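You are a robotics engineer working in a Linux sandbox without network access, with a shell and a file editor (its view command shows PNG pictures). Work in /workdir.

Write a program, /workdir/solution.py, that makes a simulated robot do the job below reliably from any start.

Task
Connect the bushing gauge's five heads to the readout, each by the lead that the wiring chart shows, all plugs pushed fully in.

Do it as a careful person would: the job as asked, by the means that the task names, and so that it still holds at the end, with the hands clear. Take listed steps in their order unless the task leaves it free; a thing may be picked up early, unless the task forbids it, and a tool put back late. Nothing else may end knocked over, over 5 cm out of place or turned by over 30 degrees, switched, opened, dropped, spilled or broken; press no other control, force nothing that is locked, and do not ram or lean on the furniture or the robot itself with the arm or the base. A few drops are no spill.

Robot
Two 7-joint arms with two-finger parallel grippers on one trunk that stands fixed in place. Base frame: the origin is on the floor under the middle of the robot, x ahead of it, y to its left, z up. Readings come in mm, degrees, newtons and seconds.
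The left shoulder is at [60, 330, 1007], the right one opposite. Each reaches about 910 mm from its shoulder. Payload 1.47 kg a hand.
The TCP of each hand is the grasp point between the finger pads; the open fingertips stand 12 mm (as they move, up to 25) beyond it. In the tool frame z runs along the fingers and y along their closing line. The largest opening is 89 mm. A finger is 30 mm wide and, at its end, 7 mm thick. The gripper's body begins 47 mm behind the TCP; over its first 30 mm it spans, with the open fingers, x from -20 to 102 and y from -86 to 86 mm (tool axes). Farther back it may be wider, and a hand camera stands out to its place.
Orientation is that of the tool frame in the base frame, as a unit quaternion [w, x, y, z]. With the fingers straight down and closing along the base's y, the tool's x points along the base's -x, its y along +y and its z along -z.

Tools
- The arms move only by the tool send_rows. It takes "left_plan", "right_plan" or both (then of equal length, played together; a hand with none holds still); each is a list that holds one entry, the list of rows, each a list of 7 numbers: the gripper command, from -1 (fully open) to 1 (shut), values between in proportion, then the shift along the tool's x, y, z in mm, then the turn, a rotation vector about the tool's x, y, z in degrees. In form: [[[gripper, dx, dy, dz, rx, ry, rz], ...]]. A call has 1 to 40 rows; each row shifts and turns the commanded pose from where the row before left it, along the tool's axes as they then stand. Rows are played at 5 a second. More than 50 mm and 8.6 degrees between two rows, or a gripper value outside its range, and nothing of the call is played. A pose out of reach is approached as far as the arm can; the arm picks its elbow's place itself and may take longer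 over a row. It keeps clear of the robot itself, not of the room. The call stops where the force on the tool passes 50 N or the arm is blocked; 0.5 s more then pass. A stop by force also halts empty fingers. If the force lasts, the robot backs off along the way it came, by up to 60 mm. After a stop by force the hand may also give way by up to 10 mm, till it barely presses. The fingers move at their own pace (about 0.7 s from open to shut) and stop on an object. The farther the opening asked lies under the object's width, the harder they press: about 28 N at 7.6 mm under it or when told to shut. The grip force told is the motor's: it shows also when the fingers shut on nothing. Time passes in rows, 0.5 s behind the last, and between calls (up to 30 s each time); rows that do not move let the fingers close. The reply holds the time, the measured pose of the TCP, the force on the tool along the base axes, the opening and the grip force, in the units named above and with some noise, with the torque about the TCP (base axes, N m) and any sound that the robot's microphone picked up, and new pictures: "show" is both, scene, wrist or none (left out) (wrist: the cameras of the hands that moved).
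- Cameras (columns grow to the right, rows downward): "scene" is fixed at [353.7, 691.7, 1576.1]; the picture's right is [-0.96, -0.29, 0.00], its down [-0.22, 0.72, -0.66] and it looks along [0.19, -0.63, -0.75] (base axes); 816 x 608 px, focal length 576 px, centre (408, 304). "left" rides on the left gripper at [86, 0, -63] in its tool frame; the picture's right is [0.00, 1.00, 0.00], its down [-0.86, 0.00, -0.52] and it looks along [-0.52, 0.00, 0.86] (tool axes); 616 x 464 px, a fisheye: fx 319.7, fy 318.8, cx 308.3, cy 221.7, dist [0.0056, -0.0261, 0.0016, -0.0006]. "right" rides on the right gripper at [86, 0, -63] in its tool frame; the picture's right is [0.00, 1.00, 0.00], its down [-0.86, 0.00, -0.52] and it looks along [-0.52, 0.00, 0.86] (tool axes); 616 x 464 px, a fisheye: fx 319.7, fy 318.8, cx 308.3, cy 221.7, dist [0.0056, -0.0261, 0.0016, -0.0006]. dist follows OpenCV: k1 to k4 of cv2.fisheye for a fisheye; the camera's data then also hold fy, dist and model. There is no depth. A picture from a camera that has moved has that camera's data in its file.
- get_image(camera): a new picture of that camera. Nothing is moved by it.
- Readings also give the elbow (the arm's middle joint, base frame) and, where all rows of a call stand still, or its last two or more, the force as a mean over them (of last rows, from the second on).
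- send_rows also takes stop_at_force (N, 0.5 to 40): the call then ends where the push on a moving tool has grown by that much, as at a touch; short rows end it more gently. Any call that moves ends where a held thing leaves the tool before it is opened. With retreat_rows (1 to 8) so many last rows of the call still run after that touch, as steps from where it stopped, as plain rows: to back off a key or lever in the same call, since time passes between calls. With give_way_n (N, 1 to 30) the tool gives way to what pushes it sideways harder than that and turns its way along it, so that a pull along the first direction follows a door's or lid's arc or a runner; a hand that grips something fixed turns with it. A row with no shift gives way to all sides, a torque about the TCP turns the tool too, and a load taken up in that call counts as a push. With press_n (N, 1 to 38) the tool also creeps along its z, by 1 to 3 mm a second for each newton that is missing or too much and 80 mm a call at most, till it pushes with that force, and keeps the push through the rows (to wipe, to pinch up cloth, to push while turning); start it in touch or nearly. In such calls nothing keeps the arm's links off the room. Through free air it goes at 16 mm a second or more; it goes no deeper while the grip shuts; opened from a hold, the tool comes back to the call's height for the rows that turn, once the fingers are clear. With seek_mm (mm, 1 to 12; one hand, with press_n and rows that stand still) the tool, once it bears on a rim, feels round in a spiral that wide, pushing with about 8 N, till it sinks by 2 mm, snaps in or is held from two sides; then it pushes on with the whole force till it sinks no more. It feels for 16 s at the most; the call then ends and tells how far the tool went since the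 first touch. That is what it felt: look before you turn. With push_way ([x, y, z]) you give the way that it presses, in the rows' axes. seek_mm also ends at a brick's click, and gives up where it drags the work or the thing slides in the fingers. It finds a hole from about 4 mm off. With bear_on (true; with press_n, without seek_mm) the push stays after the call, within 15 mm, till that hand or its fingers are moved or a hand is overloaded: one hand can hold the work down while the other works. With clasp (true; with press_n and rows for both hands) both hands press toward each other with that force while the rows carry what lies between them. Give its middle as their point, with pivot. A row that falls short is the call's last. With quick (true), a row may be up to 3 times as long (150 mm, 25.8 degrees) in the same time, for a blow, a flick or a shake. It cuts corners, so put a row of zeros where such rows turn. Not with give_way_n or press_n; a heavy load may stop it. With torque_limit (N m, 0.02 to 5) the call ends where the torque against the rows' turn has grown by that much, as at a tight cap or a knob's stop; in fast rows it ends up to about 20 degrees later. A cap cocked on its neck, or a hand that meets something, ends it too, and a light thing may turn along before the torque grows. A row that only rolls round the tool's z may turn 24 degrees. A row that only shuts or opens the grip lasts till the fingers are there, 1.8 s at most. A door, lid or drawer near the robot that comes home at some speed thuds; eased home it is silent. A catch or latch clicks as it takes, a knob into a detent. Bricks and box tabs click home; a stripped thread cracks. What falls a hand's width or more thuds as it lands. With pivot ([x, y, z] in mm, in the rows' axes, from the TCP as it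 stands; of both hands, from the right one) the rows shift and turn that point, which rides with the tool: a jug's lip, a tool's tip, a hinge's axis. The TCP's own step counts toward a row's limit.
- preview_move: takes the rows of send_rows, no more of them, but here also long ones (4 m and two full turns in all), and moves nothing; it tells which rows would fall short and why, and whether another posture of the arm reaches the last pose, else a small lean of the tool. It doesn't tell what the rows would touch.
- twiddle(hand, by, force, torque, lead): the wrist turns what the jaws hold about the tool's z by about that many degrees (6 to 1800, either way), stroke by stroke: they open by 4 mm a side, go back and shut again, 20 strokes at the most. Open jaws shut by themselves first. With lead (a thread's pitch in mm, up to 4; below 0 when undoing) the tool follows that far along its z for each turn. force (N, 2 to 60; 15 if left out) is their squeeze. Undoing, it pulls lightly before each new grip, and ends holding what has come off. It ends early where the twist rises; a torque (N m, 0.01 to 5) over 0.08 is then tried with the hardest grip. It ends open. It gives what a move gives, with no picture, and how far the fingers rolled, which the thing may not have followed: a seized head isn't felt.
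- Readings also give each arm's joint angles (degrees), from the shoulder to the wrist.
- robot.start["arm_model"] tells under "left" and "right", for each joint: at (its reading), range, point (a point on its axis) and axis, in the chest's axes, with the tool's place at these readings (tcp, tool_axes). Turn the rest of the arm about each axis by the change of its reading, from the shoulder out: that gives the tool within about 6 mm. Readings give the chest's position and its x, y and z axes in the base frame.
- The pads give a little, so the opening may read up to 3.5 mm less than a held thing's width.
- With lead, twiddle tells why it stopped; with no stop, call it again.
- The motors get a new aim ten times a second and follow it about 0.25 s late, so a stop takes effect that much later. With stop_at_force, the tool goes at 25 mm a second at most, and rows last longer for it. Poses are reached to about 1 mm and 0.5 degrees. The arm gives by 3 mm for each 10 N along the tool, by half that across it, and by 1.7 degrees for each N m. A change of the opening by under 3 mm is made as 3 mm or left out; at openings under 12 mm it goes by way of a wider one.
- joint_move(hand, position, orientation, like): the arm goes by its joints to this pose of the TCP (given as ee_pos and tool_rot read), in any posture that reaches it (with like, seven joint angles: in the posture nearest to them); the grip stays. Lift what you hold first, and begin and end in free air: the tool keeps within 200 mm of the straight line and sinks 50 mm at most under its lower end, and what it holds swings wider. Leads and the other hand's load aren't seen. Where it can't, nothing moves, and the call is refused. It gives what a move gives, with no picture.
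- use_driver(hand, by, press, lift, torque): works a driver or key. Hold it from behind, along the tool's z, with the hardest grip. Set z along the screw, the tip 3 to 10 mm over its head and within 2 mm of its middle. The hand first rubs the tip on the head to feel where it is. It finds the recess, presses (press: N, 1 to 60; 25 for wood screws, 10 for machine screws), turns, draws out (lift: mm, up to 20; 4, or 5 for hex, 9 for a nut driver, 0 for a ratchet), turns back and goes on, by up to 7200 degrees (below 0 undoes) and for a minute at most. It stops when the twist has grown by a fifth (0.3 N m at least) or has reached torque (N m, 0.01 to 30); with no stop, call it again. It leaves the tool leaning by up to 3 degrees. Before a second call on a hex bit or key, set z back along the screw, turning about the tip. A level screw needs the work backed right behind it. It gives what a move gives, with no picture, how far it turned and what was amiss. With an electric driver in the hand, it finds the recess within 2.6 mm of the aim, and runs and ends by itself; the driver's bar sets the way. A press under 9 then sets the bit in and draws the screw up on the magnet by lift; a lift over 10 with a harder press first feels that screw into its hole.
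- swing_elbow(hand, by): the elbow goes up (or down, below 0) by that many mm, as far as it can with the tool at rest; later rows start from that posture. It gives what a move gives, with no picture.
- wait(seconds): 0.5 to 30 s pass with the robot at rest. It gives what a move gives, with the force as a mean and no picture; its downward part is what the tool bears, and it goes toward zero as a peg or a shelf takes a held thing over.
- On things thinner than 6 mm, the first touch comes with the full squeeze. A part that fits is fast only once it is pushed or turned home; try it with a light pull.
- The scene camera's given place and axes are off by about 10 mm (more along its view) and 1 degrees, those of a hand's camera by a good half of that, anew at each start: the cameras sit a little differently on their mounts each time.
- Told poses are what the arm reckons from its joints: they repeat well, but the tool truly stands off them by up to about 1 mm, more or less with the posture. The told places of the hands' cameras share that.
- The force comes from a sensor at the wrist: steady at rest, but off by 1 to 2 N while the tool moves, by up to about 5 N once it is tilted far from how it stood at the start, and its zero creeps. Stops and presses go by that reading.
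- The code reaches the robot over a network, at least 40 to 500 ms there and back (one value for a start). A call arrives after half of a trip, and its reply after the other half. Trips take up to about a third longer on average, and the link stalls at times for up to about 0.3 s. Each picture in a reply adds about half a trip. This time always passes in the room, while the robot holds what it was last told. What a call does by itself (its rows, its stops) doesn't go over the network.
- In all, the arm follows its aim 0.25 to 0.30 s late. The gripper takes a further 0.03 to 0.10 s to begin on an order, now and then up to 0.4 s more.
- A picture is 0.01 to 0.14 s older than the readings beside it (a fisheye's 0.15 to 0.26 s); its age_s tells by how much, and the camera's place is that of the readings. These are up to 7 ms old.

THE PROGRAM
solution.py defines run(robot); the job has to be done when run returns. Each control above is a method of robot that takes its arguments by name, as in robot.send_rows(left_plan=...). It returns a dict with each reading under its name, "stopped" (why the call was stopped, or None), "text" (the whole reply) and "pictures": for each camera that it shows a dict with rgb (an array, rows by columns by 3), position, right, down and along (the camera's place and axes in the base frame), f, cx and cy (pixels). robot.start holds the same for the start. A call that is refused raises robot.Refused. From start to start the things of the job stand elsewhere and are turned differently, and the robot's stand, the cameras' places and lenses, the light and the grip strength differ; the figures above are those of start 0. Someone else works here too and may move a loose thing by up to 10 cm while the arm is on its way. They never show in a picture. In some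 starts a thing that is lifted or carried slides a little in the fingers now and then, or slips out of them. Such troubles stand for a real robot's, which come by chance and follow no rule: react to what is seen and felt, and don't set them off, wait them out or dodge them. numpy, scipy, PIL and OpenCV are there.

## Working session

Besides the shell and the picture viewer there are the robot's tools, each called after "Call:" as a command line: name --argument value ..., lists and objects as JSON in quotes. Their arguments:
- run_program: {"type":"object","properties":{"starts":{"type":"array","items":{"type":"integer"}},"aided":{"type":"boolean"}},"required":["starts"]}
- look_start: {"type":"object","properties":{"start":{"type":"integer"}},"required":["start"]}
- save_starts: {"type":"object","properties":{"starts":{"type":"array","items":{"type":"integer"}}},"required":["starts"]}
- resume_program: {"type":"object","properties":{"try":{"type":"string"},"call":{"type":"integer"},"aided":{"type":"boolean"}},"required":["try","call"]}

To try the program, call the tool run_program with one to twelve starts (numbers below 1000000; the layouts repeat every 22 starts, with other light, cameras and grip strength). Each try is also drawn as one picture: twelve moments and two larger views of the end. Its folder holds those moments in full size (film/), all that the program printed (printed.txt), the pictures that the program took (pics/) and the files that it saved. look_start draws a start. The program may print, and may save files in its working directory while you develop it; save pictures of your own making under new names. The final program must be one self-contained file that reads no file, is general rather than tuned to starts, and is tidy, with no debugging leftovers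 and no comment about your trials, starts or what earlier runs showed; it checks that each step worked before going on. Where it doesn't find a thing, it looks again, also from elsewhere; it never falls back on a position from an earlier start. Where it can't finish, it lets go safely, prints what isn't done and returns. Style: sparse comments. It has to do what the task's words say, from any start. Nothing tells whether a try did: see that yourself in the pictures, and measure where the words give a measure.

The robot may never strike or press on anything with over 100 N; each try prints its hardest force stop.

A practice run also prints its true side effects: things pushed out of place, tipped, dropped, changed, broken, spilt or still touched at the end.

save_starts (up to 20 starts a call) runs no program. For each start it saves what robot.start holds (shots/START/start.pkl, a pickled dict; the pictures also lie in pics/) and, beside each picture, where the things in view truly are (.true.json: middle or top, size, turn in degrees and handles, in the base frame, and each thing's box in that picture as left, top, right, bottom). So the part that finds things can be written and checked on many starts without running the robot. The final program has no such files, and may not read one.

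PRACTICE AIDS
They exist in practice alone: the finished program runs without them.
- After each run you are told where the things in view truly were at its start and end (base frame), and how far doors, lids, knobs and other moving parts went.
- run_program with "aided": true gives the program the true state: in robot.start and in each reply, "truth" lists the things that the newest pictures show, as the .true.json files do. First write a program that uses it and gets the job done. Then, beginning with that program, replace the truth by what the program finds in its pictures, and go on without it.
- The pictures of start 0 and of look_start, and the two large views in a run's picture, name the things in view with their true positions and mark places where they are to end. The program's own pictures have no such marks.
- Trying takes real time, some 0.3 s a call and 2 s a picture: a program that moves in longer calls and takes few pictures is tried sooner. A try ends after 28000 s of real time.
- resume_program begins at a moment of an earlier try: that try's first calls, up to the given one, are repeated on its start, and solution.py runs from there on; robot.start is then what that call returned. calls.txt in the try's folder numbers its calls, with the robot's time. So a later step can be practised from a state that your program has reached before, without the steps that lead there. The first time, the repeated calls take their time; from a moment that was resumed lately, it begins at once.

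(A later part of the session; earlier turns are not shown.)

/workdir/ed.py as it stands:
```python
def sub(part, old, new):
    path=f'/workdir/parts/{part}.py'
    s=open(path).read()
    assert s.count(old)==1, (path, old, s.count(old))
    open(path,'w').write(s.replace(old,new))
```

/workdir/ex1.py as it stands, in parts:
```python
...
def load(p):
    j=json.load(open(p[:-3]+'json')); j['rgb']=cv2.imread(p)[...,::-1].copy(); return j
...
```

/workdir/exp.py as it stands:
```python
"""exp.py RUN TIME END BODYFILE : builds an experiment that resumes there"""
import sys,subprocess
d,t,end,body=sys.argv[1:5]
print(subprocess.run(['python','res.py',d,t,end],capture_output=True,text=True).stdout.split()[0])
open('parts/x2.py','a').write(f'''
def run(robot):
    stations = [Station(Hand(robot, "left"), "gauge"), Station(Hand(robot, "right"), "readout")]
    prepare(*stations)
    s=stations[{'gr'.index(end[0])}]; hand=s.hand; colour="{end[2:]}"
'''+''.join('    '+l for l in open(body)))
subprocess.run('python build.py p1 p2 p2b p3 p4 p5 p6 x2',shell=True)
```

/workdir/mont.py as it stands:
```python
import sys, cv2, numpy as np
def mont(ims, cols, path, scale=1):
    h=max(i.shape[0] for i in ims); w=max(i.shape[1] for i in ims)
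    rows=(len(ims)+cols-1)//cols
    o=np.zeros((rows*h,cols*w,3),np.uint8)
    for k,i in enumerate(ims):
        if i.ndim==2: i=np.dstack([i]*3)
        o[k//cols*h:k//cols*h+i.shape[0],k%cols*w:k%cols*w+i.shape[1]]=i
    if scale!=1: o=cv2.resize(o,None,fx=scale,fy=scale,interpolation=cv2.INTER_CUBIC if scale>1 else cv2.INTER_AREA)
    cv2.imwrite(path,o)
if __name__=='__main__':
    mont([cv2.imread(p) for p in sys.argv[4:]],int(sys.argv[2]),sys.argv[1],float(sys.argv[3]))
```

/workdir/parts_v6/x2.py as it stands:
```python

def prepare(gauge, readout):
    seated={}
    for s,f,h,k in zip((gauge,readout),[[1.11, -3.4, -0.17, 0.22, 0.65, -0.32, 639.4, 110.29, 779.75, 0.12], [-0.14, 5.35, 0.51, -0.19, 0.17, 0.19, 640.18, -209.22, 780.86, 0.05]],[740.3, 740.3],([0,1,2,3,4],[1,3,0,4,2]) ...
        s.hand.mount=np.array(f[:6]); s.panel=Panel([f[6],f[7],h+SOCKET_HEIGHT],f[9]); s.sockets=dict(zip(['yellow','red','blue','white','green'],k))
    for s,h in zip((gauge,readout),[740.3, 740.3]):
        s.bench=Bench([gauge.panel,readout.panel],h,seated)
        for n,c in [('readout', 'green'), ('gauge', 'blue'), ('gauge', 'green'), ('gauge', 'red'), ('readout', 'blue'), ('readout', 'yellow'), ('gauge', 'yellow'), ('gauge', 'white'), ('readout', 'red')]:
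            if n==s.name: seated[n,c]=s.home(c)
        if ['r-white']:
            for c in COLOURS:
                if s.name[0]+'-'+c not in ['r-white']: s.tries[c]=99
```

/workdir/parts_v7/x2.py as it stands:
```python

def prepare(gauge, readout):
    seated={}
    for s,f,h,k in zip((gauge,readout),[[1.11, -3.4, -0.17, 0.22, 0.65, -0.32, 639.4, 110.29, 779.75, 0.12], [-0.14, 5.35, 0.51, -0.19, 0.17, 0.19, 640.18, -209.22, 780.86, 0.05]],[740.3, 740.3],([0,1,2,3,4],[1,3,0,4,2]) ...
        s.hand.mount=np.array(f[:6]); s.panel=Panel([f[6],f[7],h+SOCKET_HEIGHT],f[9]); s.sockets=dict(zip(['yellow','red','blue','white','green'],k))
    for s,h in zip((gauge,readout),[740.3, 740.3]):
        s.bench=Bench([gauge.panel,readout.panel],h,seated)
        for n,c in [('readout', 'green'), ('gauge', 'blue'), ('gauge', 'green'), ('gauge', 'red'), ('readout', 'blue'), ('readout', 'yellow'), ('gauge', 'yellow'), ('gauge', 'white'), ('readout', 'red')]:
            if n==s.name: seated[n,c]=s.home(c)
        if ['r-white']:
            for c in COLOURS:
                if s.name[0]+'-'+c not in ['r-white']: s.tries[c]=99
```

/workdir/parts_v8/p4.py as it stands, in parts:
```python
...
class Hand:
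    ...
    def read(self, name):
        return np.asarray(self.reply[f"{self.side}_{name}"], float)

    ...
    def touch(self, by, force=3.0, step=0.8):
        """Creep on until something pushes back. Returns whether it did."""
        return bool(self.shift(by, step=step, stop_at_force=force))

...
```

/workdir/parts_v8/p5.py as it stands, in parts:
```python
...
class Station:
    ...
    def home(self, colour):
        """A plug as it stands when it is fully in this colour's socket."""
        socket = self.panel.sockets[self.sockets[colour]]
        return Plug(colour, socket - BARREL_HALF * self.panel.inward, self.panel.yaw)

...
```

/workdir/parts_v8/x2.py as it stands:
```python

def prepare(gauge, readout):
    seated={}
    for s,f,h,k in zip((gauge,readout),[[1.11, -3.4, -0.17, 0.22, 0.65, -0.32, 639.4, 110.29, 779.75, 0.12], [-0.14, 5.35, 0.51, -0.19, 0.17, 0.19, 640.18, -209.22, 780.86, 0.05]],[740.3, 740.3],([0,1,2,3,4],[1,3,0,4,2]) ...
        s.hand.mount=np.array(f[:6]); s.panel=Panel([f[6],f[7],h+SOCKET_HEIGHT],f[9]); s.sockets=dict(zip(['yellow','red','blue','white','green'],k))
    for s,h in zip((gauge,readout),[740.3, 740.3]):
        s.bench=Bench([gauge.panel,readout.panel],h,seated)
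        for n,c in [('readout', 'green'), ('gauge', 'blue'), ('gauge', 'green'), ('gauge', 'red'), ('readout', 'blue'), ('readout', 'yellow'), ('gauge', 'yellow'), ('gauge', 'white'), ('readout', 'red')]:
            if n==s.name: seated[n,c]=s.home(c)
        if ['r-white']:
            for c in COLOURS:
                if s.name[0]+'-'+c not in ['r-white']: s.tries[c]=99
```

```bash
cd /workdir && grep -E "^##|inspect" runs/044_start115/log.txt | sed 's/array//; s/    inspect //' | tr '\n' ' ' | sed 's/##/\n##/g' | cut -c1-400; echo; grep -n "mv r" runs/044_start115/log.txt | sed -n 2,9p | cut -c1-150; grep "inspect blue" runs/041_start103/log.txt | tail -8; awk '/== gauge blue/,/inspect/' runs/041_start103/log.txt | grep -E "touch|push|standoff"; ls runs/041_start103 runs/044_start115
```

```text
yellow (([ 0.4, -0. ]), 0.01) red (([0.4, 0.5]), 0.01) blue (([ 0.4, -0.2]), 0.01) white (([0.9, 0.6]), 0.02) green (([0.5, 0.2]), 0.01) 
## base [] yellow (([-0.4, -0.4]), 0.02) red (([-0. ,  0.5]), 0.02) blue (([ 0.4, -0.2]), 0.01) white (([0.8, 0.5]), 0.02) green (([0.6, 0.2]), 0.01) 
## pulled yellow [] yellow (([-0.6, -0.3]), 0.01) red (([-0.1,  0.6]), 0.01) blue (([-2.1, -0.4]), 0.02) white (([0.6, 0.7]), 0.01) green (([0.3, 0.3]), 0.01) yellow (([-0.2, -0.5]), 0.02) red (([0.2, 0.5]), 0.01) blue (([ 0.4, -0.1]), 0.01) white (([0.8, 0.5]), 0.02) green (([0.4, 0.2]), 0.01) 
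## thought loose blue [] yellow (([-0.4, -0.5]), 0.02) red (([-0. ,  0.5]), 0.01) blue (([ 0.5, -0.1]), 0.01) white (([0.2, 0.3]), 0.02) green (([0.2, 0.2]), 0.01) 
## pulled white [] yellow (([-0.6, -0.6]), 0.01) red (([-0.3, -0.1]), 0.01) blue (([-0.2, -0.1]), 0.01) white (([ 0.4, -0.2]), 0.03) green (([-0. , -0.1]), 0.01) 
## end [] 

8:      mv r 691.2 [ 580.  -176.2  960. ] [-0.5  0.1  0.2] [1.  0.4 0. ] 21.5 -143.4  
12:      mv r 697.0 [ 666.2 -116.1  821.4] [-0.2 -0.9  0.3] [1.  0.2 0.2] 21.5 -144.4  
13:      mv r 699.5 [ 666.2 -116.1  799.4] [-0.6 -0.3 -0.1] [1.  0.3 0.3] 21.5 -143.5  
15:      mv r 702.8 [ 660.4 -115.4  799.5] [ 4.5  0.  -0.3] [10.1  4.6  0.1] 12.8 -143.4  
17:      mv r 706.5 [ 665.  -115.5  859.2] [-4.9  0.5 -0.1] [1.  0.2 0.2] 21.5 -144.6  
18:      mv r 708.4 [ 580. -115.  960.] [0.2 0.3 0.2] [0.9 0.3 0.3] 21.5 -145.2  
20:      mv r 711.5 [ 703.9 -176.2  942.4] [0.  0.3 0.6] [0.9 0.2 0.2] 21.5 -145.1  
26:      mv r 713.9 [ 580.  -175.9  960. ] [ 0.2  1.  -0.5] [ 0.8  0.2 -0.2] 21.5 -143.6  
    inspect blue (array([0.2, 0.1]), 0.01)
    inspect blue (array([0.5, 0.1]), 0.01)
    inspect blue (array([-0., -0.]), 0.04)
    inspect blue (array([ 0.6, -0.7]), 0.01)
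    inspect blue (array([ 0.2, -0.7]), 0.01)
    inspect blue (array([ 0.3, -0.5]), 0.01)
    inspect blue (array([ 0.5, -0.4]), 0.01)
    inspect blue (array([ 0.5, -0.3]), 0.01)
    standoff [-7.8 -0.  18.7]
    first touch 5.4 [-0.8 -0.6]
    push 12 3.2 [-0.6 -0.5] [ 0.4 -0.7 -0.4] False
    push 22 8.1 [-0.9 -0.5] [-2.8 -0.3  0.3] True
runs/041_start103:
calls.txt
film
film.png
joints.txt
log.txt
pics
printed.txt
solution.py

runs/044_start115:
calls.txt
film
film.png
joints.txt
log.txt
pics
printed.txt
solution.py
```

```bash
cd /workdir && cat > /tmp/s.py <<'EOF'
import glob,re,numpy as np
G=[];F=[];big=[]
for d in sorted(glob.glob('runs/04[0-2]_start*')):
    L=open(d+'/log.txt').read().splitlines(); flush={}; side=None; last={}
    for l in L:
        m=re.match(r'      (mv|jm) ([lr]) ',l)
        if m: side=m[2]
        m=re.match(r'    inspect (\w+) \(array\(\[\s*(\S+?)\s*,',l)
        if m:
            g=-float(m[2]); k=(side,m[1])
            if k not in flush: F.append(g)
            r=g-flush.setdefault(k,min(g,1.0)); G.append(r); last[k]=r
            if r>0.75: big.append((d[-8:],k,round(r,1),round(g,1)))
print(len(G),np.histogram(G,np.arange(-1.55,1.6,0.2))[0], np.histogram(F,np.arange(-1.55,1.6,0.2))[0]); print(big)
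EOF
python /tmp/s.py
```

```text
1476 [  0   0   0   1   8  35 197 750 323 130  15  10   5   0   1] [ 1  2  7 21 27 57 56 62 52 28 17 10  1  1  0]
[('_start91', ('r', 'green'), 1.6, 1.5), ('_start91', ('r', 'green'), 0.9, 0.8), ('_start91', ('r', 'green'), 1.0, 0.9), ('_start91', ('r', 'green'), 0.9, 0.8), ('_start91', ('r', 'green'), 0.8, 0.7), ('_start91', ('r', 'green'), 1.0, 0.9), ('_start91', ('r', 'green'), 0.8, 0.7), ('_start96', ('r', 'white'), 1.3, -1.3), ('start108', ('l', 'green'), 1.0, -0.0), ('start108', ('l', 'green'), 0.8, -0.2), ('start108', ('l', 'green'), 0.8, -0.2), ('_start91', ('r', 'yellow'), 0.8, 1.3)]
```

```bash
cd /workdir && cat > /tmp/e.py <<'EOF'
from ed import sub
sub('p5', "gaps.get(colour, np.inf) > 1.3)]", "gaps.get(colour, np.inf) > 0.8)]")
sub('p5', """                there = hand.touch(22 * home.axis, force=25, step=1.0)
""", """                there = hand.touch(22 * home.axis, force=25, step=1.0)
                self.flush.pop(colour, None)
""")
EOF
python /tmp/e.py && python exp.py runs/042_start115 685.1 r-white e3.txt && sed -i 's/^        if \[.r-white.\]:/        if False:/' parts/x2.py && python build.py p1 p2 p2b p3 p4 p5 p6 x2
```

```text
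261
```

Call:
resume_program --try "runs/042_start115" --call 261

```text
start 115: the program ran to its end; ended at 875 s after 87 calls; force stops 0; side effects: none; picture: runs/045_start115/film.png
truly, at the start (base frame, mm): yellow lead middle [613.0, -88.0, 743.0]; yellow plug middle [584.0, 206.0, 746.0], turned -176.0 degrees; yellow plug middle [641.0, -381.0, 746.0], turned 10.0 degrees; red lead middle [550.0, -86.0, 743.0]; red plug middle [538.0, 209.0, 746.0], turned 148.0 degrees; red plug middle [561.0, -380.0, 746.0], turned 4.0 degrees; blue lead middle [630.0, 69.0, 743.0]; blue plug middle [608.0, 363.0, 746.0], turned 5.0 degrees; blue plug middle [651.0, -225.0, 746.0], turned -176.0 degrees; white lead middle [569.0, 26.0, 743.0]; white plug middle [562.0, 321.0, 746.0], turned -179.0 degrees; white plug middle [579.0, -268.0, 746.0], turned 2.0 degrees; green lead middle [499.0, -8.0, 743.0]; green plug middle [509.0, 286.0, 746.0], turned 178.0 degrees; green plug middle [490.0, -303.0, 746.0], turned -1.0 degrees
truly, at the end (base frame, mm): yellow lead middle [559.0, 47.0, 756.0]; yellow plug middle [675.0, 250.0, 780.0], turned -88.0 degrees; yellow plug middle [675.0, -115.0, 780.0], turned 137.0 degrees; red lead middle [564.0, 0.0, 756.0]; red plug middle [675.0, 205.0, 780.0], turned 87.0 degrees; red plug middle [675.0, -205.0, 780.0], turned 106.0 degrees; blue lead middle [582.0, 97.0, 760.0]; blue plug middle [675.0, 160.0, 780.0], turned -91.0 degrees; blue plug middle [675.0, -70.0, 779.0], turned -97.0 degrees; white lead middle [564.0, -48.0, 754.0]; white plug middle [675.0, 115.0, 780.0], turned -90.0 degrees; white plug middle [675.0, -250.0, 780.0], turned -124.0 degrees; green lead middle [530.0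, -43.0, 756.0]; green plug middle [675.0, 70.0, 780.0], turned -83.0 degrees; green plug middle [675.0, -160.0, 780.0], turned 95.0 degrees; master bushing middle [778.0, 160.0, 831.0], turned -90.0 degrees
```

```bash
cd /workdir && grep -E "^##|inspect|push again" runs/045_start115/log.txt | sed 's/array//; s/    inspect //' | tr '\n' ' ' | sed 's/##/\n##/g' | cut -c1-420; ./mk -c; echo; wc -l solution.py; awk 'length>120{print FILENAME": "FNR}' solution.py; grep -n "dbg\|DBG\|open(" solution.py; python -m pyflakes solution.py 2>&1 | head; grep -n "#" solution.py | cut -c1-150
```

```text
yellow (([ 0.4, -0. ]), 0.01) red (([0.4, 0.5]), 0.01) blue (([ 0.4, -0.2]), 0.01) white (([0.9, 0.6]), 0.02) green (([0.5, 0.2]), 0.01) 
## base [] yellow (([-1. , -0.5]), 0.01) red (([-0.1,  0.3]), 0.01) blue (([-0.1, -0.4]), 0.02) white (([0.4, 0.4]), 0.02) green (([-0., -0.]), 0.01)    push again yellow 1.4 False yellow (([-0.1, -0.2]), 0.02) red (([-0.2,  0.7]), 0.01) blue (([0., 0.]), 0.02) white (([0.6, 0.8]), 0.01) green (([0.2, 0.4]), 0.01) 
## pulled yellow [] yellow (([-0.2, -0.6]), 0.02) red (([-0.2,  0.3]), 0.01) blue (([-0.6, -0.8]), 0.02) white (([0.7, 0.3]), 0.02) green (([ 0.2, -0. ]), 0.01)    push again blue 1.0 False yellow (([-0.1, -0.2]), 0.02) red (([-0.2,  0.7]), 0.01) blue (([ 0. , -0.1]), 0.02) white (([0.7, 0.9]), 0.02) green (([0.2, 0.4]), 0.01) 
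## thought loose blue [] yellow (([ 0.2, -0.3]), 0.01) red (([0.2, 0.5]), 0.01) blue (([ 0.4, -0.3]), 0.01) white (([0. , 0.1]), 0.02) green (([0.5, 0.2]), 0.01)    push again white 0.9 False yellow (([-0.2, -0.3]), 0.01) red (([-0.3,  0.5]), 0.02) blue (([-0. , -0.2]), 0.01) white (([0.4, 0.4]), 0.02) green (([0. , 0.2]), 0.01) 
## pulled white [] yellow (([-0.6, -0.5]), 0.01) red (([-0.4,  0. ]), 0.02) blue (([-0.2,  0.1]), 0.01) white (([0.2, 0.1]), 0.03) green (([-0.1,  0.2]), 0.01) 
## end [] 

1347 solution.py
python3.13: No module named pyflakes
18:BENCH_HEIGHT = 740.0  # nominal; each hand feels for the true height
23:BOOT_END = -25.0  # along a plug, from the middle of its barrel
26:FINGER_REACH = 25.0  # fingertips beyond the TCP when nearly shut
60:# ---------------------------------------------------------------- pictures
93:# ---------------------------------------------------------------- sockets
201:# ---------------------------------------------------------------- leads
204:CHROMA = {"red": 1.9, "yellow": 2.0, "green": 0.95, "blue": 1.45}  # in units of the bench's brightness
214:    headroom = np.clip(250 / ground.max(-1), 1.15, 2.1)  # contrasts shrink in a bright picture
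282:    FRONT = 245.0  # from the boxes to the bench's edge
404:# ---------------------------------------------------------------- grasps
406:GRIP_OFFSET = -8.0  # fingers this far back on the barrel stay clear of the box when the plug is home
410:PARTING = (15.5, 28.0, 40.0)  # openings by which the fingers work their way down between cords
463:            self.cords |= (patches > 0) & np.isin(patches, patches[~itself])  # what is all on the plug is a glint
495:        # a cord on the barrel's flank can be wiped aside, one across its top hardly
519:        stroke = 2 * (FINGER_HALF_WIDTH + 2 - lead) * way  # a rolling barrel goes half as far as the fingers
574:# ---------------------------------------------------------------- wiring chart
665:# ---------------------------------------------------------------- motion
671:    LOOKING_DOWN = [-55, 25, 85, 112, -25, 70, -137]  # postures that keep the wrist well bent
673:    PARKED = {"left": (500.0, 400.0, 980.0), "right": (500.0, -260.0, 980.0)}  # a wall stands close on the right
798:# ---------------------------------------------------------------- one box and its hand
811:    # camera places: out from the box, outward along it, up; then yaw and pitch
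816:    SNAG = 4.0  # a caught cord must stop the hand before it can pull a seated plug out
818:    BORDER = -160.0  # midway between the boxes; far beyond it a hand would meet the other arm
823:        self.sockets = {}  # by the lead's colour
824:        self.loose = {}  # the plugs last seen on the bench, by colour
826:        self.fumbles = dict.fromkeys(COLOURS, 0)  # failed tries in a row
827:        self.flush = {}  # the gap that each plug showed when it had just been pushed home
828:        self.misses = []  # places where a pinch of a cord has failed
829:        self.held = None  # the middle of the held plug, in tool axes
830:        self.taken = None  # the grasp by which that plug was taken
852:    # ------------------------------------------------------------ measuring
900:    # ------------------------------------------------------------ finding
938:        for place in self.OVERVIEWS:  # glare may hide it from straight above
964:    # ------------------------------------------------------------ picking up
993:            # the lower of two leaning fingers lifts as they shut, so the hand follows it down
1017:        mismatch = plug.mismatch(seen) if seen else np.inf  # grows if the plug is propped up on a cord
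1069:        else:  # the fingers hide it or shade it
1118:    # ------------------------------------------------------------ plugging in
1175:            wedged = self.bench.box_distance(plug.centre) < 14  # so short a roll is apt to spring back
1182:    # ------------------------------------------------------------ checking
1239:# ---------------------------------------------------------------- the job
1241:# camera places: out from the readout, to the right, up; then pitch
1244:LEAD_SPAN = 550.0  # how far a loose end can lie from the bend in front of the seated end
1263:    # on its way to the socket a cord sweeps over what lies inward of it and nearer to the box
```

```bash
cd /workdir && cp -r parts parts_v9 && cp solution.py parts_v9/solution_clean.py && md5sum solution.py
```

```text
16d6496d3ee73bce3ba386836d8e6eeb  solution.py
```

Call:
run_program --starts '[121,122,123,124,125,126,127,128,129,130,131]'

```text
start 121: the program ran to its end; ended at 846 s after 296 calls; force stops 0; side effects: none; picture: runs/046_start121/film.png
truly, at the start (base frame, mm): yellow lead middle [526.0, 65.0, 743.0]; yellow plug middle [551.0, 359.0, 746.0], turned 173.0 degrees; yellow plug middle [501.0, -228.0, 746.0], turned 0.0 degrees; red lead middle [428.0, 214.0, 743.0]; red plug middle [436.0, 509.0, 746.0], turned 65.0 degrees; red plug middle [420.0, -80.0, 746.0], turned 0.0 degrees; blue lead middle [599.0, 161.0, 743.0]; blue plug middle [604.0, 456.0, 746.0], turned 0.0 degrees; blue plug middle [593.0, -134.0, 746.0], turned 178.0 degrees; white lead middle [481.0, 64.0, 743.0]; white plug middle [507.0, 357.0, 746.0], turned 175.0 degrees; white plug middle [457.0, -230.0, 746.0], turned -4.0 degrees; green lead middle [507.0,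 161.0, 743.0]; green plug middle [537.0, 454.0, 746.0], turned 174.0 degrees; green plug middle [477.0, -132.0, 746.0], turned -5.0 degrees
truly, at the end (base frame, mm): yellow lead middle [512.0, 195.0, 757.0]; yellow plug middle [625.0, 400.0, 780.0], turned -90.0 degrees; yellow plug middle [625.0, 35.0, 780.0], turned -81.0 degrees; red lead middle [518.0, 157.0, 759.0]; red plug middle [625.0, 355.0, 780.0], turned -92.0 degrees; red plug middle [625.0, -55.0, 780.0], turned 91.0 degrees; blue lead middle [507.0, 173.0, 756.0]; blue plug middle [625.0, 310.0, 780.0], turned -90.0 degrees; blue plug middle [625.0, 80.0, 780.0], turned -91.0 degrees; white lead middle [502.0, 79.0, 756.0]; white plug middle [625.0, 265.0, 780.0], turned 91.0 degrees; white plug middle [625.0, -100.0, 780.0], turned -98.0 degrees; green lead middle [502.0, 151.0, 758.0]; green plug middle [625.0, 220.0, 780.0], turned 94.0 degrees; green plug middle [625.0, -10.0, 780.0], turned 92.0 degrees; master bushing middle [728.0, 310.0, 831.0], turned -90.0 degrees
All five leads are connected.

start 122: the program ran to its end; ended at 743 s after 294 calls; force stops 0; side effects: none; picture: runs/046_start122/film.png
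truly, at the start (base frame, mm): yellow lead middle [640.0, -157.0, 743.0]; yellow plug middle [594.0, 134.0, 746.0], turned -173.0 degrees; yellow plug middle [688.0, -447.0, 746.0], turned 14.0 degrees; red lead middle [503.0, 23.0, 743.0]; red plug middle [529.0, 317.0, 746.0], turned 143.0 degrees; red plug middle [478.0, -270.0, 746.0], turned -3.0 degrees; blue lead middle [646.0, -63.0, 743.0]; blue plug middle [640.0, 232.0, 746.0], turned 2.0 degrees; blue plug middle [650.0, -358.0, 746.0], turned -177.0 degrees; white lead middle [583.0, -25.0, 743.0]; white plug middle [590.0, 270.0, 746.0], turned 178.0 degrees; white plug middle [578.0, -320.0, 746.0], turned -1.0 degrees; green lead middle [527.0, -127.0, 743.0]; green plug middle [530.0, 168.0, 746.0], turned 179.0 degrees; green plug middle [526.0, -422.0, 746.0], turned 0.0 degrees
truly, at the end (base frame, mm): yellow lead middle [580.0, -17.0, 759.0]; yellow plug middle [675.0, 200.0, 780.0], turned -86.0 degrees; yellow plug middle [675.0, -165.0, 780.0], turned 88.0 degrees; red lead middle [563.0, -47.0, 759.0]; red plug middle [675.0, 155.0, 780.0], turned -87.0 degrees; red plug middle [675.0, -255.0, 780.0], turned 95.0 degrees; blue lead middle [572.0, -58.0, 755.0]; blue plug middle [675.0, 110.0, 780.0], turned -87.0 degrees; blue plug middle [675.0, -120.0, 780.0], turned -89.0 degrees; white lead middle [553.0, -106.0, 756.0]; white plug middle [675.0, 65.0, 780.0], turned 95.0 degrees; white plug middle [675.0, -300.0, 780.0], turned -90.0 degrees; green lead middle [531.0, -103.0, 756.0]; green plug middle [675.0, 20.0, 780.0], turned 94.0 degrees; green plug middle [675.0, -210.0, 780.0], turned -83.0 degrees; master bushing middle [778.0, 110.0, 831.0], turned -90.0 degrees
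All five leads are connected.

start 123: the program ran to its end; ended at 865 s after 350 calls; force stops 0; side effects: none; picture: runs/046_start123/film.png
truly, at the start (base frame, mm): yellow lead middle [603.0, -36.0, 743.0]; yellow plug middle [609.0, 259.0, 746.0], turned -179.0 degrees; yellow plug middle [596.0, -330.0, 746.0], turned -1.0 degrees; red lead middle [494.0, 121.0, 743.0]; red plug middle [516.0, 415.0, 746.0], turned 63.0 degrees; red plug middle [473.0, -173.0, 746.0], turned -2.0 degrees; blue lead middle [648.0, 87.0, 743.0]; blue plug middle [681.0, 380.0, 746.0], turned -6.0 degrees; blue plug middle [614.0, -206.0, 746.0], turned 173.0 degrees; white lead middle [584.0, 120.0, 743.0]; white plug middle [601.0, 413.0, 746.0], turned 175.0 degrees; white plug middle [573.0, -172.0, 746.0], turned 6.0 degrees; green lead middle [553.0, 10.0, 744.0]; green plug middle [573.0, 301.0, 746.0], turned 3.0 degrees; green plug middle [547.0, -277.0, 746.0], turned -164.0 degrees
truly, at the end (base frame, mm): yellow lead middle [558.0, 99.0, 759.0]; yellow plug middle [675.0, 300.0, 780.0], turned -90.0 degrees; yellow plug middle [675.0, -65.0, 780.0], turned 91.0 degrees; red lead middle [563.0, 48.0, 757.0]; red plug middle [675.0, 255.0, 780.0], turned -85.0 degrees; red plug middle [675.0, -155.0, 780.0], turned 95.0 degrees; blue lead middle [618.0, 84.0, 756.0]; blue plug middle [675.0, 210.0, 780.0], turned -90.0 degrees; blue plug middle [675.0, -20.0, 780.0], turned -92.0 degrees; white lead middle [560.0, 0.0, 755.0]; white plug middle [675.0, 165.0, 780.0], turned -86.0 degrees; white plug middle [675.0, -200.0, 780.0], turned 91.0 degrees; green lead middle [532.0, -1.0, 755.0]; green plug middle [675.0, 120.0,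 780.0], turned -18.0 degrees; green plug middle [675.0, -110.0, 780.0], turned -95.0 degrees; master bushing middle [778.0, 210.0, 831.0], turned -90.0 degrees
Trying again: the fingers met something on their way down.
Trying again: the fingers met something on their way down.
Trying again: the fingers landed on something.
All five leads are connected.

start 124: the program ran to its end; ended at 721 s after 286 calls; force stops 0; side effects: none; picture: runs/046_start124/film.png
truly, at the start (base frame, mm): yellow lead middle [533.0, -111.0, 743.0]; yellow plug middle [556.0, 182.0, 746.0], turned 174.0 degrees; yellow plug middle [511.0, -405.0, 746.0], turned 0.0 degrees; red lead middle [435.0, 14.0, 743.0]; red plug middle [425.0, 308.0, 746.0], turned 150.0 degrees; red plug middle [445.0, -281.0, 746.0], turned 4.0 degrees; blue lead middle [574.0, -33.0, 743.0]; blue plug middle [563.0, 262.0, 746.0], turned 2.0 degrees; blue plug middle [583.0, -327.0, 746.0], turned -179.0 degrees; white lead middle [608.0, 102.0, 743.0]; white plug middle [612.0, 397.0, 746.0], turned 179.0 degrees; white plug middle [606.0, -192.0, 746.0], turned 0.0 degrees; green lead middle [471.0, -70.0, 743.0]; green plug middle [483.0, 224.0, 746.0], turned 177.0 degrees; green plug middle [460.0, -365.0, 746.0], turned -2.0 degrees
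truly, at the end (base frame, mm): yellow lead middle [514.0, 41.0, 757.0]; yellow plug middle [625.0, 250.0, 780.0], turned -90.0 degrees; yellow plug middle [625.0, -115.0, 780.0], turned 107.0 degrees; red lead middle [513.0, 2.0, 758.0]; red plug middle [625.0, 205.0, 780.0], turned -86.0 degrees; red plug middle [625.0, -205.0, 780.0], turned 156.0 degrees; blue lead middle [556.0, -12.0, 754.0]; blue plug middle [625.0, 160.0, 780.0], turned -92.0 degrees; blue plug middle [625.0, -70.0, 780.0], turned -100.0 degrees; white lead middle [518.0, -38.0, 758.0]; white plug middle [625.0, 115.0, 780.0], turned 88.0 degrees; white plug middle [625.0, -250.0, 780.0], turned -90.0 degrees; green lead middle [482.0, -49.0, 755.0]; green plug middle [625.0, 70.0, 780.0], turned 86.0 degrees; green plug middle [625.0, -160.0, 780.0], turned -92.0 degrees; master bushing middle [728.0, 160.0, 831.0], turned -90.0 degrees
Trying again: the white plug has moved.
All five leads are connected.

start 125: the program ran to its end; ended at 784 s after 293 calls; force stops 0; side effects: none; picture: runs/046_start125/film.png
truly, at the start (base frame, mm): yellow lead middle [619.0, -74.0, 743.0]; yellow plug middle [649.0, 219.0, 746.0], turned -1.0 degrees; yellow plug middle [577.0, -366.0, 746.0], turned 172.0 degrees; red lead middle [555.0, 79.0, 743.0]; red plug middle [558.0, 372.0, 746.0], turned -3.0 degrees; red plug middle [545.0, -213.0, 746.0], turned 178.0 degrees; blue lead middle [662.0, 43.0, 743.0]; blue plug middle [662.0, 338.0, 746.0], turned 0.0 degrees; blue plug middle [659.0, -252.0, 746.0], turned 179.0 degrees; white lead middle [607.0, -94.0, 743.0]; white plug middle [625.0, 198.0, 746.0], turned 168.0 degrees; white plug middle [644.0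, -385.0, 746.0], turned 10.0 degrees; green lead middle [554.0, 4.0, 743.0]; green plug middle [526.0, 295.0, 746.0], turned -176.0 degrees; green plug middle [575.0, -289.0, 746.0], turned 5.0 degrees
truly, at the end (base frame, mm): yellow lead middle [595.0, 24.0, 753.0]; yellow plug middle [675.0, 250.0, 780.0], turned 91.0 degrees; yellow plug middle [675.0, -115.0, 780.0], turned -49.0 degrees; red lead middle [565.0, 7.0, 757.0]; red plug middle [675.0, 205.0, 780.0], turned -88.0 degrees; red plug middle [675.0, -205.0, 780.0], turned -102.0 degrees; blue lead middle [588.0, 33.0, 762.0]; blue plug middle [674.0, 160.0, 781.0], turned -87.0 degrees; blue plug middle [675.0, -70.0, 780.0], turned 48.0 degrees; white lead middle [559.0, -41.0, 754.0]; white plug middle [675.0, 115.0, 780.0], turned 87.0 degrees; white plug middle [675.0, -250.0, 780.0], turned -96.0 degrees; green lead middle [532.0, -31.0, 753.0]; green plug middle [675.0, 70.0, 780.0], turned 98.0 degrees; green plug middle [675.0, -160.0, 780.0], turned 94.0 degrees; master bushing middle [778.0, 160.0, 831.0], turned -90.0 degrees
All five leads are connected.

start 126: the program ran to its end; ended at 730 s after 274 calls; force stops 0; side effects: none; picture: runs/046_start126/film.png
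truly, at the start (base frame, mm): yellow lead middle [655.0, 129.0, 743.0]; yellow plug middle [700.0, 419.0, 746.0], turned 166.0 degrees; yellow plug middle [611.0, -160.0, 746.0], turned -2.0 degrees; red lead middle [535.0, -11.0, 743.0]; red plug middle [484.0, 270.0, 746.0], turned -9.0 degrees; red plug middle [602.0, -294.0, 746.0], turned 19.0 degrees; blue lead middle [660.0, 69.0, 744.0]; blue plug middle [649.0, 363.0, 746.0], turned -5.0 degrees; blue plug middle [665.0, -224.0, 746.0], turned -179.0 degrees; white lead middle [515.0, -49.0, 744.0]; white plug middle [563.0, 239.0, 746.0], turned 177.0 degrees; white plug middle [502.0, -337.0, 746.0], turned -1.0 degrees; green lead middle [520.0, -38.0, 743.0]; green plug middle [519.0, 252.0, 746.0], turned 174.0 degrees; green plug middle [539.0, -331.0, 746.0], turned -4.0 degrees; master bushing middle [778.0, 210.0, 831.0], turned -90.0 degrees
truly, at the end (base frame, mm): yellow lead middle [612.0, 137.0, 753.0]; yellow plug middle [675.0, 300.0, 780.0], turned -86.0 degrees; yellow plug middle [675.0, -65.0, 780.0], turned -83.0 degrees; red lead middle [564.0, 45.0, 753.0]; red plug middle [675.0, 255.0, 780.0], turned 82.0 degrees; red plug middle [675.0, -155.0, 780.0], turned -85.0 degrees; blue lead middle [624.0, 125.0, 754.0]; blue plug middle [675.0, 210.0, 780.0], turned -90.0 degrees; blue plug middle [675.0, -20.0, 780.0], turned 92.0 degrees; white lead middle [550.0, -18.0, 757.0]; white plug middle [675.0, 165.0, 780.0], turned 89.0 degrees; white plug middle [675.0, -200.0, 780.0], turned -90.0 degrees; green lead middle [532.0, 1.0, 755.0]; green plug middle [675.0, 120.0, 780.0], turned -82.0 degrees; green plug middle [675.0, -110.0, 780.0], turned -92.0 degrees; master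 bushing middle [778.0, 210.0, 831.0], turned -90.0 degrees
All five leads are connected.

start 127: the program ran to its end; ended at 817 s after 288 calls; force stops 0; side effects: none; picture: runs/046_start127/film.png
truly, at the start (base frame, mm): yellow lead middle [633.0, -43.0, 743.0]; yellow plug middle [602.0, 250.0, 746.0], turned -176.0 degrees; yellow plug middle [666.0, -337.0, 746.0], turned 12.0 degrees; red lead middle [506.0, -34.0, 744.0]; red plug middle [492.0, 247.0, 746.0], turned -7.0 degrees; red plug middle [551.0, -316.0, 746.0], turned 177.0 degrees; blue lead middle [671.0, 129.0, 743.0]; blue plug middle [685.0, 423.0, 746.0], turned -1.0 degrees; blue plug middle [680.0, -165.0, 746.0], turned -173.0 degrees; white lead middle [563.0, 98.0, 744.0]; white plug middle [495.0, 369.0, 746.0], turned -155.0 degrees; white plug middle [567.0, -188.0, 746.0], turned 7.0 degrees; green lead middle [541.0, 24.0, 743.0]; green plug middle [557.0, 315.0, 746.0], turned 171.0 degrees; green plug middle [516.0, -267.0, 746.0], turned 0.0 degrees
truly, at the end (base frame, mm): yellow lead middle [559.0, 94.0, 758.0]; yellow plug middle [675.0, 300.0, 780.0], turned -90.0 degrees; yellow plug middle [675.0, -65.0, 780.0], turned 103.0 degrees; red lead middle [561.0, 47.0, 761.0]; red plug middle [675.0, 255.0, 780.0], turned -88.0 degrees; red plug middle [675.0, -155.0, 780.0], turned -93.0 degrees; blue lead middle [561.0, 149.0, 756.0]; blue plug middle [675.0, 210.0, 780.0], turned -88.0 degrees; blue plug middle [675.0, -20.0, 780.0], turned -99.0 degrees; white lead middle [561.0, 6.0, 755.0]; white plug middle [675.0, 165.0, 780.0], turned 82.0 degrees; white plug middle [675.0, -200.0, 780.0], turned -95.0 degrees; green lead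 middle [554.0, 11.0, 757.0]; green plug middle [675.0, 120.0, 780.0], turned 88.0 degrees; green plug middle [675.0, -110.0, 780.0], turned -122.0 degrees; master bushing middle [778.0, 210.0, 831.0], turned -90.0 degrees
All five leads are connected.

start 128: the program ran to its end; ended at 808 s after 323 calls; force stops 0; side effects: none; picture: runs/046_start128/film.png
truly, at the start (base frame, mm): yellow lead middle [586.0, -64.0, 743.0]; yellow plug middle [598.0, 229.0, 746.0], turned 156.0 degrees; yellow plug middle [582.0, -357.0, 746.0], turned -170.0 degrees; red lead middle [485.0, -86.0, 743.0]; red plug middle [483.0, 208.0, 746.0], turned 67.0 degrees; red plug middle [487.0, -381.0, 746.0], turned 2.0 degrees; blue lead middle [611.0, -155.0, 743.0]; blue plug middle [653.0, 136.0, 746.0], turned -1.0 degrees; blue plug middle [563.0, -445.0, 746.0], turned 178.0 degrees; white lead middle [599.0, 60.0, 744.0]; white plug middle [675.0, 341.0, 746.0], turned 172.0 degrees; white plug middle [544.0, -221.0, 746.0], turned 5.0 degrees; green lead middle [550.0, -43.0, 743.0]; green plug middle [537.0, 251.0, 746.0], turned -178.0 degrees; green plug middle [563.0, -337.0, 746.0], turned 2.0 degrees
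truly, at the end (base frame, mm): yellow lead middle [566.0, 7.0, 757.0]; yellow plug middle [675.0, 200.0, 780.0], turned -90.0 degrees; yellow plug middle [675.0, -165.0, 780.0], turned -91.0 degrees; red lead middle [563.0, -48.0, 757.0]; red plug middle [675.0, 155.0, 780.0], turned -84.0 degrees; red plug middle [675.0, -255.0, 780.0], turned -93.0 degrees; blue lead middle [569.0, -57.0, 759.0]; blue plug middle [675.0, 110.0, 780.0], turned -92.0 degrees; blue plug middle [675.0, -120.0, 780.0], turned 87.0 degrees; white lead middle [558.0, -100.0, 758.0]; white plug middle [675.0, 65.0, 780.0], turned 80.0 degrees; white plug middle [675.0, -300.0, 780.0], turned -91.0 degrees; green lead middle [532.0, -81.0, 755.0]; green plug middle [675.0, 20.0, 780.0], turned -82.0 degrees; green plug middle [675.0, -210.0, 780.0], turned 93.0 degrees; master bushing middle [778.0, 110.0, 831.0], turned -90.0 degrees
Trying again: the fingers missed the green cord.
All five leads are connected.

start 129: the program ran to its end; ended at 777 s after 283 calls; force stops 0; side effects: none; picture: runs/046_start129/film.png
truly, at the start (base frame, mm): yellow lead middle [501.0, -16.0, 743.0]; yellow plug middle [507.0, 278.0, 746.0], turned 177.0 degrees; yellow plug middle [495.0, -311.0, 746.0], turned 3.0 degrees; red lead middle [373.0, -2.0, 743.0]; red plug middle [373.0, 293.0, 746.0], turned 67.0 degrees; red plug middle [373.0, -297.0, 746.0], turned 2.0 degrees; blue lead middle [535.0, 68.0, 743.0]; blue plug middle [508.0, 362.0, 746.0], turned 6.0 degrees; blue plug middle [559.0, -225.0, 746.0], turned -176.0 degrees; white lead middle [452.0, 103.0, 743.0]; white plug middle [438.0, 397.0, 746.0], turned -176.0 degrees; white plug middle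 [465.0, -192.0, 746.0], turned 3.0 degrees; green lead middle [419.0, 2.0, 743.0]; green plug middle [405.0, 296.0, 746.0], turned -168.0 degrees; green plug middle [410.0, -293.0, 746.0], turned -2.0 degrees; master bushing middle [678.0, 210.0, 831.0], turned -90.0 degrees
truly, at the end (base frame, mm): yellow lead middle [453.0, 106.0, 754.0]; yellow plug middle [575.0, 300.0, 780.0], turned 85.0 degrees; yellow plug middle [575.0, -65.0, 780.0], turned -91.0 degrees; red lead middle [462.0, 50.0, 759.0]; red plug middle [575.0, 255.0, 780.0], turned -70.0 degrees; red plug middle [575.0, -155.0, 780.0], turned -88.0 degrees; blue lead middle [469.0, 140.0, 760.0]; blue plug middle [575.0, 210.0, 780.0], turned -95.0 degrees; blue plug middle [575.0, -20.0, 780.0], turned -117.0 degrees; white lead middle [451.0, -8.0, 757.0]; white plug middle [575.0, 165.0, 780.0], turned 89.0 degrees; white plug middle [575.0, -200.0, 780.0], turned -93.0 degrees; green lead middle [434.0, -17.0, 756.0]; green plug middle [575.0, 120.0, 780.0], turned 87.0 degrees; green plug middle [575.0, -110.0, 780.0], turned 104.0 degrees; master bushing middle [678.0, 210.0, 831.0], turned -90.0 degrees
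All five leads are connected.

start 130: the program ran to its end; ended at 815 s after 307 calls; force stops 0; side effects: none; picture: runs/046_start130/film.png
truly, at the start (base frame, mm): yellow lead middle [576.0, -56.0, 743.0]; yellow plug middle [534.0, 234.0, 746.0], turned 0.0 degrees; yellow plug middle [617.0, -348.0, 746.0], turned -171.0 degrees; red lead middle [442.0, 57.0, 743.0]; red plug middle [447.0, 352.0, 746.0], turned 66.0 degrees; red plug middle [438.0, -237.0, 746.0], turned 1.0 degrees; blue lead middle [558.0, -117.0, 744.0]; blue plug middle [625.0, 168.0, 746.0], turned -20.0 degrees; blue plug middle [521.0, -408.0, 746.0], turned 173.0 degrees; white lead middle [505.0, 76.0, 743.0]; white plug middle [492.0, 370.0, 746.0], turned -178.0 degrees; white plug middle [520.0, -219.0, 746.0], turned 3.0 degrees; green lead middle [578.0, 52.0, 744.0]; green plug middle [594.0, 337.0, 746.0], turned 174.0 degrees; green plug middle [558.0, -226.0, 747.0], turned 11.0 degrees
truly, at the end (base frame, mm): yellow lead middle [589.0, 28.0, 754.0]; yellow plug middle [625.0, 250.0, 780.0], turned 87.0 degrees; yellow plug middle [625.0, -115.0, 780.0], turned -85.0 degrees; red lead middle [513.0, -1.0, 756.0]; red plug middle [625.0, 205.0, 780.0], turned -87.0 degrees; red plug middle [625.0, -205.0, 780.0], turned 94.0 degrees; blue lead middle [518.0, -12.0, 758.0]; blue plug middle [625.0, 160.0, 780.0], turned 92.0 degrees; blue plug middle [625.0, -70.0, 780.0], turned 89.0 degrees; white lead middle [512.0, -43.0, 756.0]; white plug middle [625.0, 115.0, 780.0], turned -88.0 degrees; white plug middle [625.0, -250.0, 780.0], turned -91.0 degrees; green lead middle [559.0, 16.0, 758.0]; green plug middle [625.0, 70.0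, 780.0], turned -103.0 degrees; green plug middle [625.0, -160.0, 780.0], turned 90.0 degrees; master bushing middle [728.0, 160.0, 831.0], turned -90.0 degrees
Trying again: the grip on the blue plug is not firm.
All five leads are connected.

start 131: the program ran to its end; ended at 786 s after 266 calls; force stops 0; side effects: none; picture: runs/046_start131/film.png
truly, at the start (base frame, mm): yellow lead middle [551.0, 14.0, 744.0]; yellow plug middle [576.0, 306.0, 746.0], turned -3.0 degrees; yellow plug middle [524.0, -279.0, 746.0], turned -178.0 degrees; red lead middle [474.0, 69.0, 743.0]; red plug middle [474.0, 364.0, 746.0], turned 67.0 degrees; red plug middle [474.0, -226.0, 746.0], turned 2.0 degrees; blue lead middle [630.0, 84.0, 743.0]; blue plug middle [640.0, 378.0, 746.0], turned -2.0 degrees; blue plug middle [618.0, -211.0, 746.0], turned 177.0 degrees; white lead middle [563.0, 152.0, 743.0]; white plug middle [554.0, 446.0, 746.0], turned -178.0 degrees; white plug middle [609.0, -138.0, 746.0], turned 16.0 degrees; green lead middle [527.0, 82.0, 743.0]; green plug middle [506.0, 375.0, 746.0], turned -175.0 degrees; green plug middle [556.0, -210.0, 746.0], turned 13.0 degrees; master bushing middle [778.0, 260.0, 831.0], turned -90.0 degrees
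truly, at the end (base frame, mm): yellow lead middle [558.0, 148.0, 756.0]; yellow plug middle [675.0, 350.0, 780.0], turned 90.0 degrees; yellow plug middle [675.0, -15.0, 780.0], turned 16.0 degrees; red lead middle [563.0, 102.0, 759.0]; red plug middle [675.0, 305.0, 780.0], turned -88.0 degrees; red plug middle [675.0, -105.0, 780.0], turned -133.0 degrees; blue lead middle [566.0, 96.0, 753.0]; blue plug middle [675.0, 260.0, 780.0], turned -20.0 degrees; blue plug middle [675.0, 30.0, 780.0], turned -100.0 degrees; white lead middle [560.0, 59.0, 754.0]; white plug middle [675.0, 215.0, 780.0], turned -87.0 degrees; white plug middle [675.0, -150.0, 780.0], turned 91.0 degrees; green lead middle [544.0, 90.0, 757.0]; green plug middle [675.0, 170.0, 780.0], turned 161.0 degrees; green plug middle [675.0, -60.0, 780.0], turned 91.0 degrees; master bushing middle [778.0, 260.0, 831.0], turned -90.0 degrees
All five leads are connected.
```

```bash
cd /workdir && ls runs/046_start125/film | tail -4; python - <<'EOF'
import glob,json,cv2,numpy as np
from mont import mont
ims=[]
for d in ('runs/046_start125','runs/041_start103'):
    ps=sorted(glob.glob(d+'/pics/*_left.png'))
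    c=[p for p in ps if abs(json.load(open(p[:-3]+'json'))['position'][2]-1005)<4]
    for p in (c[1],c[-1]):
        ims.append(cv2.resize(cv2.imread(p)[0:230,150:470],None,fx=2.4,fy=2.4,interpolation=cv2.INTER_CUBIC))
mont(ims,2,'v/a.png',1)
EOF
```

```text
08_442s.png
09_549s.png
10_723s.png
11_784s.png
```

View /workdir/v/a.png

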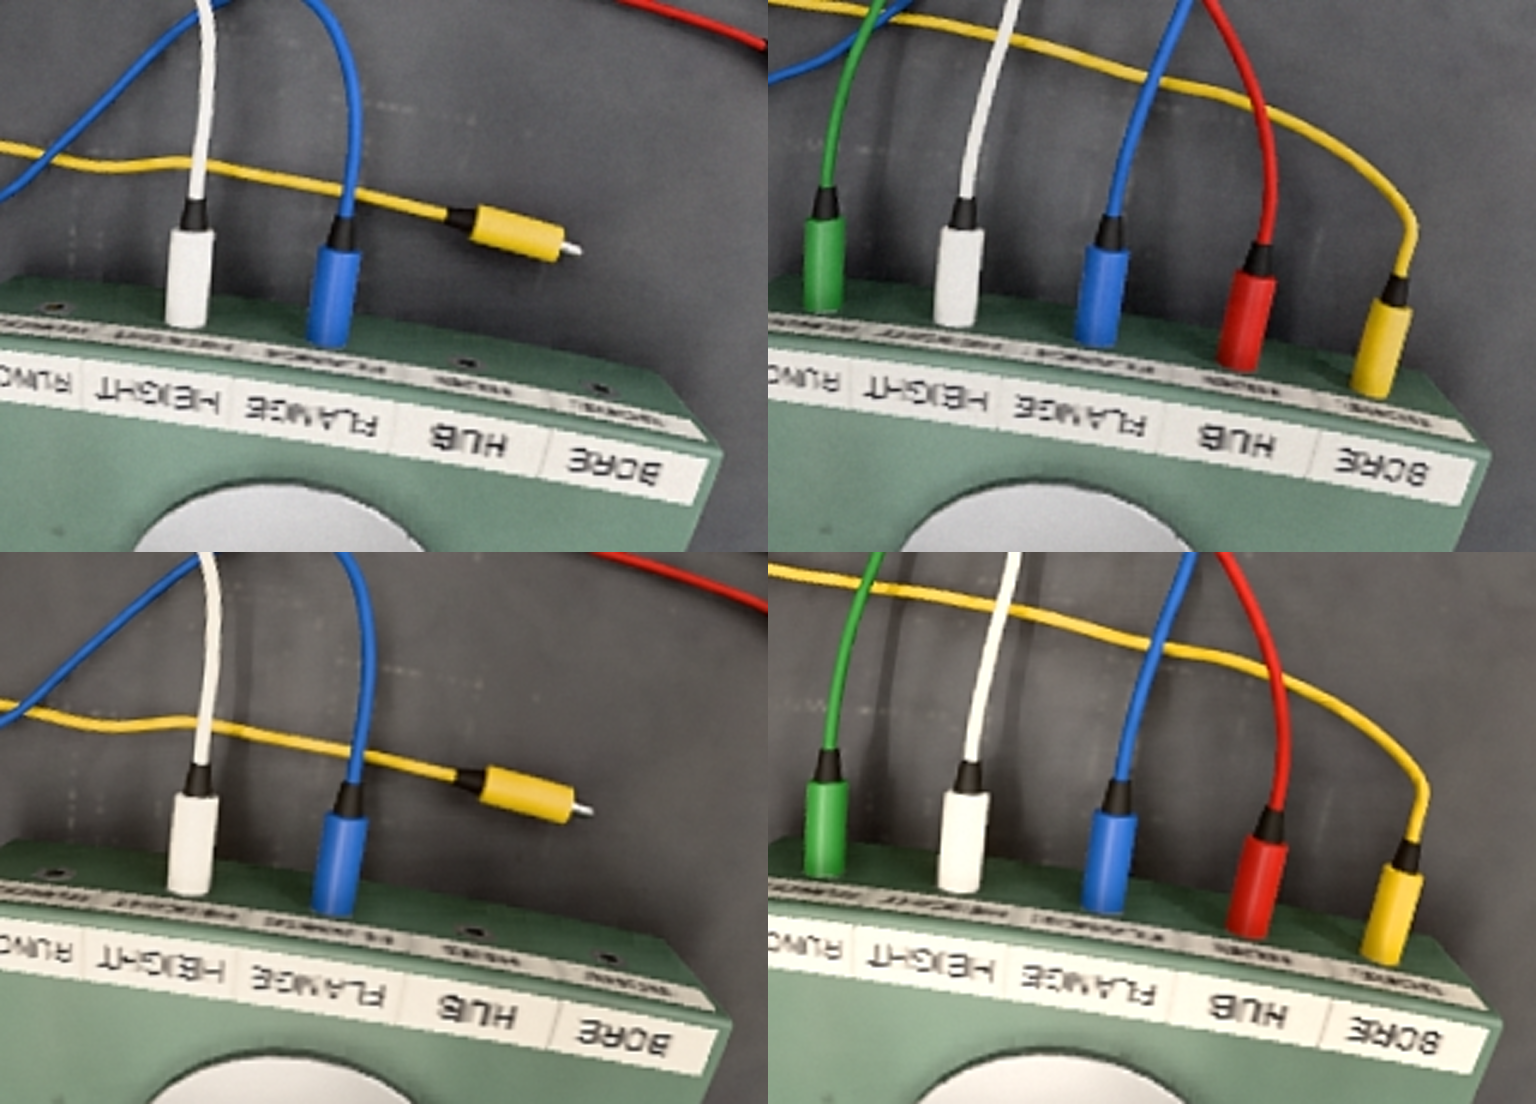

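```bash
cd /workdir && head -3 runs/046_start123/calls.txt; grep -n -i "stop\|force" runs/046_start123/calls.txt | head -3; python - <<'EOF'
import glob,json,cv2,numpy as np
from mont import mont
for d in ('runs/046_start123','runs/046_start124'):
    ps=sorted(glob.glob(d+'/pics/*_left.png')+glob.glob(d+'/pics/*_right.png'))
    out=[]
    for p in ps:
        pos=json.load(open(p[:-3]+'json'))['position']
        if pos[2]<975 and int(p.split('/')[-1][:3])>40: out.append(f"{p.split('/')[-1][:5]}({pos[0]:.0f},{pos[1]:.0f},{pos[2]:.0f})")
    print(' '.join(out))
EOF
```

```text
1 3.6 s joint_move
2 7.5 s joint_move
3 8.9 s send_rows
054_r(620,-170,952) 056_r(627,-111,872) 070_r(635,-168,834) 092_r(572,-136,952) 094_r(564,-77,869) 117_r(503,-138,951) 118_r(482,-78,868) 140_l(577,266,952) 143_l(516,302,968) 164_r(598,-294,951) 165_r(598,-235,869) 187_l(562,225,952) 188_l(565,166,868) 209_l(590,281,953) 212_l(532,315,968) 224_l(589,280,953) 226_l(531,315,967) 238_l(588,280,952) 240_l(532,315,968) 254_l(651,392,952) 255_l(667,330,870) 266_l(652,328,831) 285_l(597,265,952) 288_l(542,300,967) 308_l(572,233,953) 309_l(587,176,869) 329_l(510,308,952) 330_l(509,249,869) 351_r(544,-292,952) 352_r(540,-234,868) 371_l(588,278,952) 372_l(584,218,869)
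054_l(596,363,952) 056_l(612,302,868) 080_r(600,-221,952) 089_r(601,-220,952) 090_r(588,-166,868) 102_r(487,-158,831) 103_r(486,-160,868) 113_r(504,-230,951) 115_r(532,-178,868) 136_r(447,-244,952) 138_r(441,-186,873) 150_r(486,-179,833) 170_r(567,-293,951) 171_r(559,-232,869) 193_r(511,-370,952) 194_r(515,-309,868) 215_l(577,222,952) 216_l(596,168,868) 236_l(548,159,951) 238_l(547,101,868) 259_l(483,190,952) 260_l(481,132,869) 281_l(452,257,952) 282_l(430,199,868) 301_r(454,-313,952) 302_r(450,-253,868)
```

```bash
cd /workdir && python - <<'EOF'
import cv2
from mont import mont
a='runs/046_start123/pics/%s_left.png'; b='runs/046_start124/pics/%s_right.png'
mont([cv2.imread(p) for p in (a%'140',a%'143',a%'209',a%'212',a%'285',b%'080',b%'089',b%'090')],4,'v/a.png',0.75)
EOF
sed -n '/^8[0-9] /p' runs/046_start124/calls.txt | head -5
```

```text
80 206.5 s send_rows
81 208.6 s joint_move
82 210.0 s send_rows
83 211.5 s send_rows
84 213.1 s joint_move
```

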